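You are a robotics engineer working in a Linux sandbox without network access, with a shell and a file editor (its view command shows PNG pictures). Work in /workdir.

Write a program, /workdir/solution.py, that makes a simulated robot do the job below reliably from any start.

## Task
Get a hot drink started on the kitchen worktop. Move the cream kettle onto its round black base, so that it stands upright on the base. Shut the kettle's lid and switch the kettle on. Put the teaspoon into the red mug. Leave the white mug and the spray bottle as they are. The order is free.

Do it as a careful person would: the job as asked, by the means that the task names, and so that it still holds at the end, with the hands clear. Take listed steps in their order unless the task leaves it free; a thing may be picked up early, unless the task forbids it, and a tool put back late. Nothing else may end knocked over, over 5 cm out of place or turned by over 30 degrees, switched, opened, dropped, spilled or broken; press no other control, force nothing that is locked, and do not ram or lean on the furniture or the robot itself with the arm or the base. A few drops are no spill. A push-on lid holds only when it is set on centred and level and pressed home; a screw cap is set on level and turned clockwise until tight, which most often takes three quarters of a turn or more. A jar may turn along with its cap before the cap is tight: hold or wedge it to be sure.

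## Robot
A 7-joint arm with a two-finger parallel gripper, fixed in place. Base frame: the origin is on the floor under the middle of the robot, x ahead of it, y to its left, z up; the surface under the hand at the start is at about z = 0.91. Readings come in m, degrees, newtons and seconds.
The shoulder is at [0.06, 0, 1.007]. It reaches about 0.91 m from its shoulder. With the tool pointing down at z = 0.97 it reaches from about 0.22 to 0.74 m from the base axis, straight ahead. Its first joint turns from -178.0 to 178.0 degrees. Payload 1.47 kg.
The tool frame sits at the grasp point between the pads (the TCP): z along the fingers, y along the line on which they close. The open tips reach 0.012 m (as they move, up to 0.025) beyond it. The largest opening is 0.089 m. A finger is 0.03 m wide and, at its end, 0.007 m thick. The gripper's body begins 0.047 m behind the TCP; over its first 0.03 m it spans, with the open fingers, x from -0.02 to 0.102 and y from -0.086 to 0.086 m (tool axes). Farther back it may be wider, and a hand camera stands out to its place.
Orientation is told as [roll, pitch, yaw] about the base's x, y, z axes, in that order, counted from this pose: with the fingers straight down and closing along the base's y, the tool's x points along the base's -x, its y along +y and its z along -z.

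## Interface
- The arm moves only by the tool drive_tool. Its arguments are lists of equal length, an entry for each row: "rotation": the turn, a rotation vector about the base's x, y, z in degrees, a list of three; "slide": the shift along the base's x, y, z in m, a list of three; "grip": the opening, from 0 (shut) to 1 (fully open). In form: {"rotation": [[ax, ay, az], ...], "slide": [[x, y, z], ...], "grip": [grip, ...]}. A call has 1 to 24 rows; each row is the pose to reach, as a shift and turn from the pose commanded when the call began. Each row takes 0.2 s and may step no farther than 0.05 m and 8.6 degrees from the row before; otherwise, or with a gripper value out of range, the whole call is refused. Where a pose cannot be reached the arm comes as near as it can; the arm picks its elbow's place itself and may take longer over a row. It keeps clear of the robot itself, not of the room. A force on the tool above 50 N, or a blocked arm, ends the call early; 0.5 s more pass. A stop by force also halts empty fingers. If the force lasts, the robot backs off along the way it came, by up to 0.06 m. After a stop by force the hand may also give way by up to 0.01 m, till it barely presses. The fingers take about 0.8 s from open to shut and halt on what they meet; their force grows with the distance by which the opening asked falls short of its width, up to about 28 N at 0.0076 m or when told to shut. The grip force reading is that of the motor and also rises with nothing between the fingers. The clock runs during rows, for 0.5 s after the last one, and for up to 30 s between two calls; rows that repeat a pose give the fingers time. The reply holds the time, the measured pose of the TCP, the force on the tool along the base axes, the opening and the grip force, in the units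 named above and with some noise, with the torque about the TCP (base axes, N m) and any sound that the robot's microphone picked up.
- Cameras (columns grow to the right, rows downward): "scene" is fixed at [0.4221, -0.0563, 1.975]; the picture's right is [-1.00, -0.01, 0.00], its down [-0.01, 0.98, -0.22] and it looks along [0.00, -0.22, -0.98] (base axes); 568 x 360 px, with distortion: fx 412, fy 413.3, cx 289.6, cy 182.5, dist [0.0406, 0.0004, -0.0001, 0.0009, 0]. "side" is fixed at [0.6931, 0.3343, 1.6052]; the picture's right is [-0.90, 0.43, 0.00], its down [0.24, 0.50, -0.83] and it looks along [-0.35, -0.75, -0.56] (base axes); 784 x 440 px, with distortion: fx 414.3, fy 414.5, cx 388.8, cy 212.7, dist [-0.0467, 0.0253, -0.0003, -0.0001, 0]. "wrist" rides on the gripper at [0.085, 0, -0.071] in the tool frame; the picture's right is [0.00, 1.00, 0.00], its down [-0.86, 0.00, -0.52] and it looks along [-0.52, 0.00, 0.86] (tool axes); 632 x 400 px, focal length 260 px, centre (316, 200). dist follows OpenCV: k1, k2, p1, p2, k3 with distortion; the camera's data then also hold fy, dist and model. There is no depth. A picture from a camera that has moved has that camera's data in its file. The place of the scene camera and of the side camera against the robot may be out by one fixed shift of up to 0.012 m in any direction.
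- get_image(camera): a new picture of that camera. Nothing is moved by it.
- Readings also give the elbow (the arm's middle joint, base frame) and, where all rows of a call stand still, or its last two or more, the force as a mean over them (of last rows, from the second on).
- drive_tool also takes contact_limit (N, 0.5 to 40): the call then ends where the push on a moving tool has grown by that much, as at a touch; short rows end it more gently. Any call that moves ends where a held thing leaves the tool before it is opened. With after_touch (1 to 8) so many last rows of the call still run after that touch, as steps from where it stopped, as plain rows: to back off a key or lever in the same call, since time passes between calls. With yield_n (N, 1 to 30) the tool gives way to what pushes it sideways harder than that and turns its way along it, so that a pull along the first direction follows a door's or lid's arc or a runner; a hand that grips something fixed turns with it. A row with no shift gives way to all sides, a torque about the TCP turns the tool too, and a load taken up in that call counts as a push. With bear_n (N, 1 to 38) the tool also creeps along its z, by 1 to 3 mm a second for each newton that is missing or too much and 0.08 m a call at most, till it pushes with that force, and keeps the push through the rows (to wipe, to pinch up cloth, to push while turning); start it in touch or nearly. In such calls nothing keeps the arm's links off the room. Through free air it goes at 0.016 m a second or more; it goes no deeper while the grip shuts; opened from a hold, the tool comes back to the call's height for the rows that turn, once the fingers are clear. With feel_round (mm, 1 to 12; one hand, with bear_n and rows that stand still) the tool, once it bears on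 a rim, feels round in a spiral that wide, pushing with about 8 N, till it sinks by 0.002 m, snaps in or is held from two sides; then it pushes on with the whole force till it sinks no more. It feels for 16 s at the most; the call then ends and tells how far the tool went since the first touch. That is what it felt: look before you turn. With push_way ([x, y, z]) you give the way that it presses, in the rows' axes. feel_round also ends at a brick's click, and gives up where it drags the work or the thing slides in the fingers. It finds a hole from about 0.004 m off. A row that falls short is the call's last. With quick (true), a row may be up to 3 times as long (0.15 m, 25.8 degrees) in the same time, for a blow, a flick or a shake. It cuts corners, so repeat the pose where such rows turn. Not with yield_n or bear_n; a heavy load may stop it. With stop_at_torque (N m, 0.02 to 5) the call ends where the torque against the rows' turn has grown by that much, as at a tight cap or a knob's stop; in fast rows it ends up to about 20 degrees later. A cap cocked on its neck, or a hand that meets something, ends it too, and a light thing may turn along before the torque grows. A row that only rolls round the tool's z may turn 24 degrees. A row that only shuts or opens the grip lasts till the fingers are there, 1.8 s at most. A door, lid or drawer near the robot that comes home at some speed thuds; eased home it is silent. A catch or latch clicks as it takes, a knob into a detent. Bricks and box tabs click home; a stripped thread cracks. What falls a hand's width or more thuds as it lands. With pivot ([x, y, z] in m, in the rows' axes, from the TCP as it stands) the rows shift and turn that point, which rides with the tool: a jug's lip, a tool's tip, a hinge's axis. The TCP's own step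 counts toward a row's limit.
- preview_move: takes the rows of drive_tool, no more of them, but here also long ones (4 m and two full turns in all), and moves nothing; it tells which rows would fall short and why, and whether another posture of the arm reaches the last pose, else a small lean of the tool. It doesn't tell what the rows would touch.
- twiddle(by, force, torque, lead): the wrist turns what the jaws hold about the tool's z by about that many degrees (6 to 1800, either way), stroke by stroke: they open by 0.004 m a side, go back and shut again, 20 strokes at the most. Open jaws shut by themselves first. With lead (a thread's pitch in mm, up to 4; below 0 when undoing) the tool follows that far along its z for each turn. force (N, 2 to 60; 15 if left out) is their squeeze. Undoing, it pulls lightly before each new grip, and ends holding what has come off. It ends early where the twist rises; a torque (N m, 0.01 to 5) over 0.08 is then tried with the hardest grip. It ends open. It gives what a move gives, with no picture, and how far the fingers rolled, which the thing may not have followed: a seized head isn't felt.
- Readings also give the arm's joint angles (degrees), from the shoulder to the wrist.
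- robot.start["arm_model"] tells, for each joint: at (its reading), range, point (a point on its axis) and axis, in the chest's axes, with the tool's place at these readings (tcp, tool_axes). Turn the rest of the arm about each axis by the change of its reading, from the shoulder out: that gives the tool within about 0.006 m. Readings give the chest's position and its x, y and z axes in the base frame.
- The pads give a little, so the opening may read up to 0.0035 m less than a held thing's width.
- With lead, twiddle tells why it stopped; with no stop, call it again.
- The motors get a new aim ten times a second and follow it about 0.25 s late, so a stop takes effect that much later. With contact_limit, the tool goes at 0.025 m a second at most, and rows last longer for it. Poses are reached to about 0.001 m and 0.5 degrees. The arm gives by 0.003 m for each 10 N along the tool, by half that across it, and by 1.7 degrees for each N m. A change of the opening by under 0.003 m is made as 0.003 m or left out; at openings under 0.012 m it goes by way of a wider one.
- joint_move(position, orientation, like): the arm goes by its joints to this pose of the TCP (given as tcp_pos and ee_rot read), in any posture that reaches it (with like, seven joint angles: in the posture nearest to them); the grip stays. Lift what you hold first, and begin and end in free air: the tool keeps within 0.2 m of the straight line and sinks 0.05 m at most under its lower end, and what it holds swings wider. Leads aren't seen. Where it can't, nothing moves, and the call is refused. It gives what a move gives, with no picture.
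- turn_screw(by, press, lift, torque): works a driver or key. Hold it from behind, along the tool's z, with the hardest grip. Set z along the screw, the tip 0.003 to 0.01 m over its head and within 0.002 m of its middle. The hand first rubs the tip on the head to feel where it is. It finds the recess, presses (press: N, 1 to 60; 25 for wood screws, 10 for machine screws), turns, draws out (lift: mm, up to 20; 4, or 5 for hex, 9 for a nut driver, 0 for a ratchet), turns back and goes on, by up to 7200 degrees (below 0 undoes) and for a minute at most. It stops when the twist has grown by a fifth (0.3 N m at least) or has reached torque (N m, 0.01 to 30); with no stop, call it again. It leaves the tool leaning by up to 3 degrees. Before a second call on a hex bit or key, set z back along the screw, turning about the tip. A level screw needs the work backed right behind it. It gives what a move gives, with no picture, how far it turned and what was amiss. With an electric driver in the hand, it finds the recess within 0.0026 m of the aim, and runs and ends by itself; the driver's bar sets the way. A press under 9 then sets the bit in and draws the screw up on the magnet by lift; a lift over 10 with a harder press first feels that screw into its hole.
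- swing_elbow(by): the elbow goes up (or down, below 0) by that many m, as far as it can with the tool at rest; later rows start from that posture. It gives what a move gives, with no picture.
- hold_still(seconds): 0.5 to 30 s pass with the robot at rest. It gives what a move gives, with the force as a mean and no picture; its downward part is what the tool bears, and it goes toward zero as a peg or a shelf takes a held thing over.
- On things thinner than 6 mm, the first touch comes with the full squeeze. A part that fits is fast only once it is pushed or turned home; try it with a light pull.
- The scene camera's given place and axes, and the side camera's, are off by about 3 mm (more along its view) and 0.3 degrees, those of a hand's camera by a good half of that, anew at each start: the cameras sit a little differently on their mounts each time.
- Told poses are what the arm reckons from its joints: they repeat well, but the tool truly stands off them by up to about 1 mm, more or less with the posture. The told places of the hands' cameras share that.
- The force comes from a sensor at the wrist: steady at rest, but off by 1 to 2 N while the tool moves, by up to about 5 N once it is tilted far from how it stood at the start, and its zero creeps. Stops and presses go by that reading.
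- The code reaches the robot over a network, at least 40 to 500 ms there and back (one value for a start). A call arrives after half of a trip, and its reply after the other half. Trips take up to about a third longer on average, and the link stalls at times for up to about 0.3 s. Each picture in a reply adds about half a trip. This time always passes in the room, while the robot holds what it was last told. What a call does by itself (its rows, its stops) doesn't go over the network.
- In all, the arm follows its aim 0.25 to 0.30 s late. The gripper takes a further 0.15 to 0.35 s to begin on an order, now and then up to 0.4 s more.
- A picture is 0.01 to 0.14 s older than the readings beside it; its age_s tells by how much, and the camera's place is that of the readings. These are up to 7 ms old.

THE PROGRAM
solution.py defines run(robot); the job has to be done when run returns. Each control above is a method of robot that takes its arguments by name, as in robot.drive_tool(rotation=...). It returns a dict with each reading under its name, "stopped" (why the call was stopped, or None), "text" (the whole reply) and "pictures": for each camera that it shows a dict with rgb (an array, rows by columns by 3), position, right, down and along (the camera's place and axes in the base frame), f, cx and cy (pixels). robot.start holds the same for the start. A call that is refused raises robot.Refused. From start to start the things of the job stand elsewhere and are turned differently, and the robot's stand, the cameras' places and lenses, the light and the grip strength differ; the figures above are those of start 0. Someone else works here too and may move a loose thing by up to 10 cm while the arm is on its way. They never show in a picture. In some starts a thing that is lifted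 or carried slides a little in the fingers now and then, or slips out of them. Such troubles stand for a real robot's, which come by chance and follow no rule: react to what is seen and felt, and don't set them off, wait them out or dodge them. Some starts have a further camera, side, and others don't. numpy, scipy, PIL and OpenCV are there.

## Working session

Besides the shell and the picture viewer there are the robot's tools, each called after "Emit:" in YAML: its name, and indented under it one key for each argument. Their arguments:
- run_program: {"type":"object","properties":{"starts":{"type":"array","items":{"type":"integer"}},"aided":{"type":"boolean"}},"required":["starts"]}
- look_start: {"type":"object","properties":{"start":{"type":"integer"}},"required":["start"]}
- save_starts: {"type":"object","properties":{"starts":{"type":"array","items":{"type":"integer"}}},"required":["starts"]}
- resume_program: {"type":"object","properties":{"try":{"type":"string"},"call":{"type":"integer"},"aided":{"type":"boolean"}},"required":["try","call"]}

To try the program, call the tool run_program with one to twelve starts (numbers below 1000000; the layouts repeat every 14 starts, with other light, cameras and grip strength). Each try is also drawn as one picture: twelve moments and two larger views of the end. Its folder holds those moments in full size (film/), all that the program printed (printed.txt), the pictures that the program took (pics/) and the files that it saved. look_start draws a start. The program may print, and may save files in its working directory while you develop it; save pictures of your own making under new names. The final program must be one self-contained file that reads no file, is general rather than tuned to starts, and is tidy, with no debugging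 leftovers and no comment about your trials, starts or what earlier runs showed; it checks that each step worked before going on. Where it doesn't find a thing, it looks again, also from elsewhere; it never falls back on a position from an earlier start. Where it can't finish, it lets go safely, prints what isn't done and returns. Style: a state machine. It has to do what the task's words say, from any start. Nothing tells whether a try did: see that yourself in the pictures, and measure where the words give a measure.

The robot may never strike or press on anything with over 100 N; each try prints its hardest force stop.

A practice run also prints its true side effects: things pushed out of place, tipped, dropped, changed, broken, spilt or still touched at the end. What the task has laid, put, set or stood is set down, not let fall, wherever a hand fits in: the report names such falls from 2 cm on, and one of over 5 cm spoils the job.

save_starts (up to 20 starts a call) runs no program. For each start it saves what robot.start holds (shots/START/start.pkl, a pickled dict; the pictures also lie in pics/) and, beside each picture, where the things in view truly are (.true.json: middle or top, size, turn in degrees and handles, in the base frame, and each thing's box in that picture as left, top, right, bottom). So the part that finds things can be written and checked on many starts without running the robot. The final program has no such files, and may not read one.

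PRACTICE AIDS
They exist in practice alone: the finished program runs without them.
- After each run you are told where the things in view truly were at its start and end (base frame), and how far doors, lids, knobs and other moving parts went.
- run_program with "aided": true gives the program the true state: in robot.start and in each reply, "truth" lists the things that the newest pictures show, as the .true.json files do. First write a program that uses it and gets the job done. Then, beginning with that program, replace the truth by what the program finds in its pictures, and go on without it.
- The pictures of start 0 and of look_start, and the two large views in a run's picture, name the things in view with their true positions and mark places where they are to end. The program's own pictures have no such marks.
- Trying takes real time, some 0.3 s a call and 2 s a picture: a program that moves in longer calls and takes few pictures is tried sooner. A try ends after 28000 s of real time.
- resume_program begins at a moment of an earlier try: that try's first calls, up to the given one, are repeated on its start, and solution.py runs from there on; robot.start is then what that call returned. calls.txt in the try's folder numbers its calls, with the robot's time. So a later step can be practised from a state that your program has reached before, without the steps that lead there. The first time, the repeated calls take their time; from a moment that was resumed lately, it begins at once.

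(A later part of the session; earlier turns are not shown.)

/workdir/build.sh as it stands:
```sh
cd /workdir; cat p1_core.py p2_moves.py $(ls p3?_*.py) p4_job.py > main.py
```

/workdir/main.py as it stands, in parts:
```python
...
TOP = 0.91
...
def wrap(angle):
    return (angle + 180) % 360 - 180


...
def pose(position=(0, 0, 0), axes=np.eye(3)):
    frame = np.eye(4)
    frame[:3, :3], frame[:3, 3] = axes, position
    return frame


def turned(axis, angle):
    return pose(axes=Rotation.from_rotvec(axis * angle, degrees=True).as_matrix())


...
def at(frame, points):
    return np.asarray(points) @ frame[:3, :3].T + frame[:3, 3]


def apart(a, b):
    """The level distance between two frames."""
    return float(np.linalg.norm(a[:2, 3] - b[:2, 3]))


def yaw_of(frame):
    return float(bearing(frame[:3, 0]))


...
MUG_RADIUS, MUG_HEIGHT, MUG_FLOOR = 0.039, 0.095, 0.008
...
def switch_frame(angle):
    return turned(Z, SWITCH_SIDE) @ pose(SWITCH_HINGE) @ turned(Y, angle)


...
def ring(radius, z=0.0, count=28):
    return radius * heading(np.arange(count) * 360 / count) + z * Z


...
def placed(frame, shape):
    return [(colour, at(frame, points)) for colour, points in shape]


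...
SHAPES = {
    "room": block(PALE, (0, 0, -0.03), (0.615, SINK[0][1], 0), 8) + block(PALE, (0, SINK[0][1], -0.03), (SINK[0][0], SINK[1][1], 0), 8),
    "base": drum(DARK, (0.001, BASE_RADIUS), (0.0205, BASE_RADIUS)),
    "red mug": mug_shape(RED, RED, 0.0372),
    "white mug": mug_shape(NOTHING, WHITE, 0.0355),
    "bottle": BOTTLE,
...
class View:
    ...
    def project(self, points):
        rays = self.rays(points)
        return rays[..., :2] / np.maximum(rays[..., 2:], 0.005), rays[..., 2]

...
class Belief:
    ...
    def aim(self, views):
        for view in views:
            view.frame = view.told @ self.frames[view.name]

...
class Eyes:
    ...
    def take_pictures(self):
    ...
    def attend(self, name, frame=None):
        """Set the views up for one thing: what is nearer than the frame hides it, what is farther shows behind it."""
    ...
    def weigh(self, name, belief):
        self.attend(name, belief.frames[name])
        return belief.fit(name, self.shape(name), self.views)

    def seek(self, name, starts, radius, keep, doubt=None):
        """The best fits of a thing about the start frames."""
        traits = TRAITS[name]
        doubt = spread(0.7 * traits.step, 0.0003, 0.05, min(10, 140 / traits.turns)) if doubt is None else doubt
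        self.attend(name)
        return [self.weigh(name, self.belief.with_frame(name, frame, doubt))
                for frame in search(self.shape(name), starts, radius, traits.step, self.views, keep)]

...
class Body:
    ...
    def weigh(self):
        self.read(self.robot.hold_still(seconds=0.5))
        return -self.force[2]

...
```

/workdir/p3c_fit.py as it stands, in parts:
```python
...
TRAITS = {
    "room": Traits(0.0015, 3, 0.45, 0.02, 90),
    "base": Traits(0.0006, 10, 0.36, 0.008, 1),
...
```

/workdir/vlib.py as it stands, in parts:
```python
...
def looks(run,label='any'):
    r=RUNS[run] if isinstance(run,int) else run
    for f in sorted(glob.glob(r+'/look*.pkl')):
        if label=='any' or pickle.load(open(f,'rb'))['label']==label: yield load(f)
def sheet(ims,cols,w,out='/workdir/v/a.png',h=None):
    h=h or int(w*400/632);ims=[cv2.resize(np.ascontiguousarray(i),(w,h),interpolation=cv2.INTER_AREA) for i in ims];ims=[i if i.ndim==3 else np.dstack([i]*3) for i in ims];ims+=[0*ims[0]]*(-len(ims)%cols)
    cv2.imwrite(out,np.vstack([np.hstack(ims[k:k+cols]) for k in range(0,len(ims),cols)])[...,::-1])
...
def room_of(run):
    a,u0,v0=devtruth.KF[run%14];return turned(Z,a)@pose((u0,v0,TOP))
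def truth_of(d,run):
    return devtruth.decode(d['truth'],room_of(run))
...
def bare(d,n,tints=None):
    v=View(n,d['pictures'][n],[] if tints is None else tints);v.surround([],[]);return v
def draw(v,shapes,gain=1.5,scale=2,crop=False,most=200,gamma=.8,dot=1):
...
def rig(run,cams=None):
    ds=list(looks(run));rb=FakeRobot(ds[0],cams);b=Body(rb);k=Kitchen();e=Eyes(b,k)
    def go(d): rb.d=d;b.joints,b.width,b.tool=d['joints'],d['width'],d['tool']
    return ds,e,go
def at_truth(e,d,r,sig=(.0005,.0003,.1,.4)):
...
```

```bash
cd /workdir && export OMP_NUM_THREADS=1 && cat > s18.py <<'E'
from vlib import *
import sys
ims=[]
for r in map(int,sys.argv[1:]):
    ds,e,go=rig(r,('scene','wrist'));go(ds[0]);e.take_pictures()
    starts = [turned(Z, yaw) @ pose((0.33, along, TOP)) for yaw in range(0, 360, 4) for along in np.arange(-0.9, 0.4, 0.25)]
    fs=e.seek("room", starts, 0.19, 4)
    print(r,[(round(f.support,2),round(f.sight,2),round(apart(f.belief.frames['room'],room_of(r)),3),{k:np.round(v,2).tolist() for k,v in f.findings.items()}) for f in fs[:3]])
    e.attend('room')
    for v in e.views: ims.append(draw(v,[placed(room_of(r),SHAPES['room'])],gain=1,scale=1,gamma=1))
sheet(ims[:4],2,632)
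E
python3 s18.py 14 9 | cut -c1-600
```

```text
14 [(np.float64(0.03), np.float64(1.51), 0.01, {'scene': [0.86, 0.48], 'wrist': [0.65, 0.45]}), (np.float64(-0.16), np.float64(1.54), 0.081, {'scene': [0.86, 0.31], 'wrist': [0.67, 0.38]}), (np.float64(-0.27), np.float64(1.81), 0.311, {'scene': [0.88, 0.26], 'wrist': [0.93, 0.33]})]
9 [(np.float64(0.26), np.float64(1.36), 0.005, {'scene': [0.63, 0.62], 'wrist': [0.72, 0.66]}), (np.float64(-0.1), np.float64(1.45), 0.173, {'scene': [0.69, 0.31], 'wrist': [0.76, 0.43]}), (np.float64(-0.43), np.float64(1.64), 0.185, {'scene': [0.91, 0.15], 'wrist': [0.73, 0.23]})]
```

View /workdir/v/a.png

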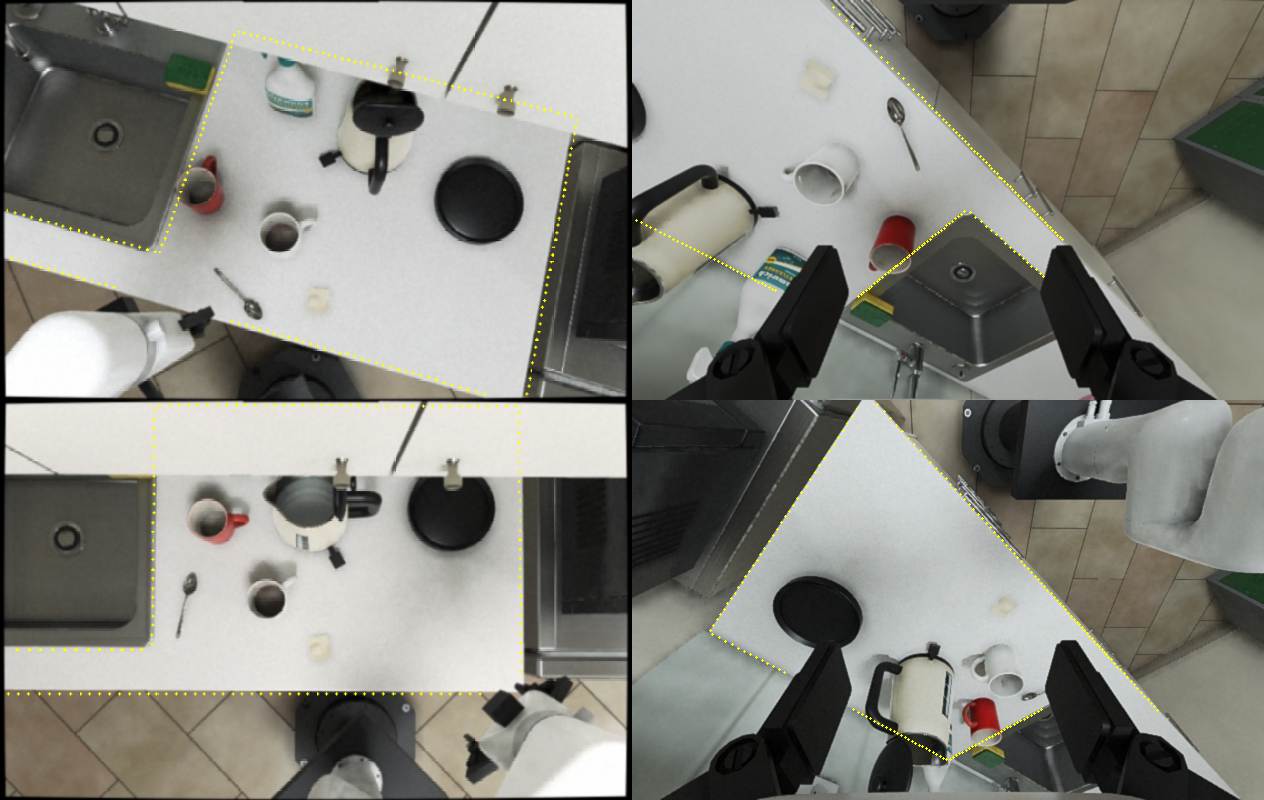

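```bash
cd /workdir && export OMP_NUM_THREADS=1 && sed -i 's/"room": Traits(0.0015, 3, 0.45,/"room": Traits(0.0015, 3, 0.37,/' p3c_fit.py && sh build.sh && cat > s19.py <<'E'
from vlib import *
ims=[]
for r in range(1,15):
    ds=[d for d in looks(r,'red mug') if d['width']>.02]
    if not ds: continue
    d=ds[-1];T=truth_of(d,r);v=bare(d,'wrist')
    c=v.project(at(T['red mug'],[0,0,.1]))[0]
    im=cv2.getRectSubPix(np.uint8(np.clip(v.image*1.2,0,255)),(190,190),tuple(c.tolist()))
    im=cv2.resize(im,(310,310),interpolation=cv2.INTER_CUBIC);cv2.putText(im,str(r),(5,20),0,.7,(0,0,255),2);ims.append(im)
sheet(ims,5,310,h=310)
E
python3 s19.py
```

```text
(no output)
```

View /workdir/v/a.png

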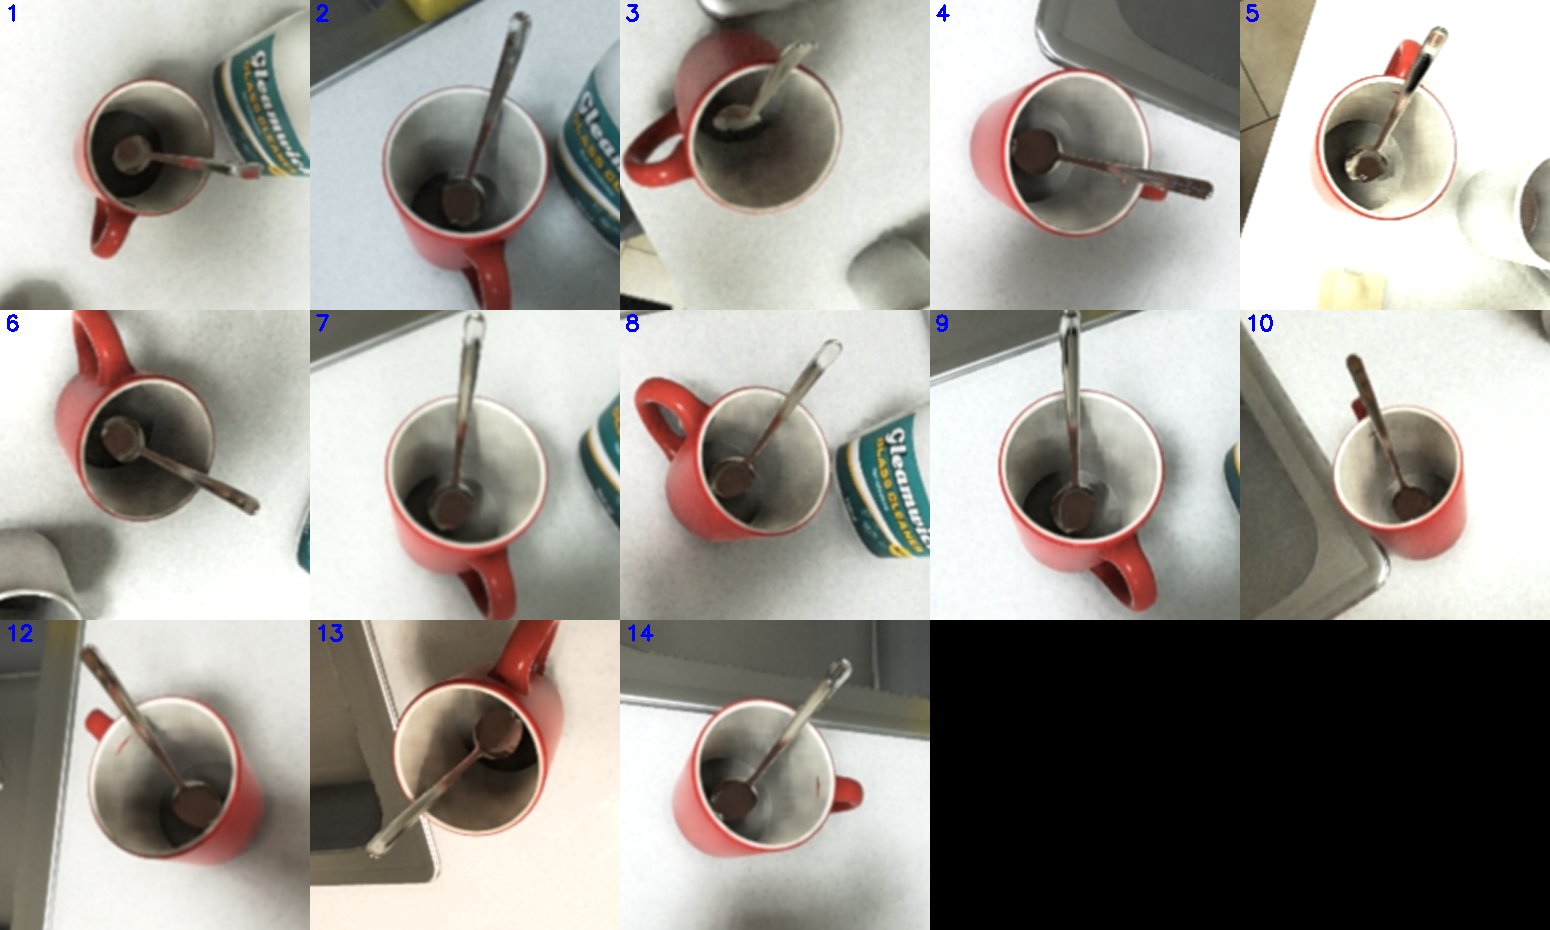

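```bash
cd /workdir && export OMP_NUM_THREADS=1 && cat > s20.py <<'E'
from vlib import *
from scipy.ndimage import grey_closing
def notch(v,mug):
    pts=np.array([at(mug,ring(r,MUG_HEIGHT,120)) for r in np.arange(.033,.0401,.0007)])
    px=v.project(pts)[0].astype(np.float32)
    prof=cv2.remap(v.image.min(2),px[...,0],px[...,1],cv2.INTER_LINEAR).max(0)
    return 1-prof/grey_closing(prof,11,mode='wrap')
for r in range(1,15):
    ds,e,go=rig(r,('scene','wrist'));D=[d for d in ds if d['label']=='red mug' and d['width']>.02]
    if not D: continue
    d=D[-1];go(d);e.take_pictures();T=at_truth(e,d,r,(.002,.0003,.1,1));T2=truth_of(d,r)
    f=e.weigh('red mug',e.belief);f.belief.aim(e.views);v=[v for v in e.views if v.name=='wrist'][0]
    n=notch(v,f.belief.frames['red mug']);k=n.argmax();far=np.abs(wrap((np.arange(120)-k)*3))>25
    print(r,'%.2f at %d  else %.2f'%(n.max(),wrap(k*3+yaw_of(f.belief.frames['red mug'])-yaw_of(T2['spoon'])-180) if 'spoon' in T2 else 999,n[far].max()),np.round(f.findings['wrist'],2))
E
python3 s20.py
```

```text
1 0.35 at 1  else 0.32 [1.   0.52]
2 0.69 at 4  else 0.12 [1.   0.56]
3 0.50 at 4  else 0.14 [1.   0.51]
4 0.65 at 5  else 0.15 [1.   0.49]
5 0.65 at 0  else 0.07 [1.   0.39]
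6 0.57 at -10  else 0.15 [1.   0.54]
7 0.54 at -1  else 0.08 [1.   0.49]
8 0.49 at 0  else 0.08 [1.   0.59]
9 0.62 at 0  else 0.07 [1.   0.56]
10 0.79 at 4  else 0.11 [1.   0.61]
12 0.60 at 3  else 0.30 [1.   0.52]
13 0.63 at 1  else 0.10 [1.   0.57]
14 0.34 at -2  else 0.13 [1.   0.53]
```

```bash
cd /workdir && export OMP_NUM_THREADS=1 && cat > s21.py <<'E'
from vlib import *
ims=[]
for r in (1,2,3,4,5,6,7,8,9,10,12,13):
    ds=[d for d in looks(r,'kettle')]
    for d in (ds[-3],ds[-1]):
        T=truth_of(d,r);v=bare(d,'wrist');p=at(T['kettle']@switch_frame(T.get('switch',0)),[.036,0,.003])
        c,dep=v.project(p);h=int(.075*260/dep)
        im=cv2.getRectSubPix(np.uint8(np.clip(v.image*1.2,0,255)),(h,h),tuple(c.tolist()))
        im=cv2.resize(im,(190,190),interpolation=cv2.INTER_CUBIC);cv2.putText(im,'%d %d'%(r,T.get('switch',-1)),(5,20),0,.6,(0,0,255),2);ims.append(im)
sheet(ims,8,190,h=190)
E
python3 s21.py
```

```text
(no output)
```

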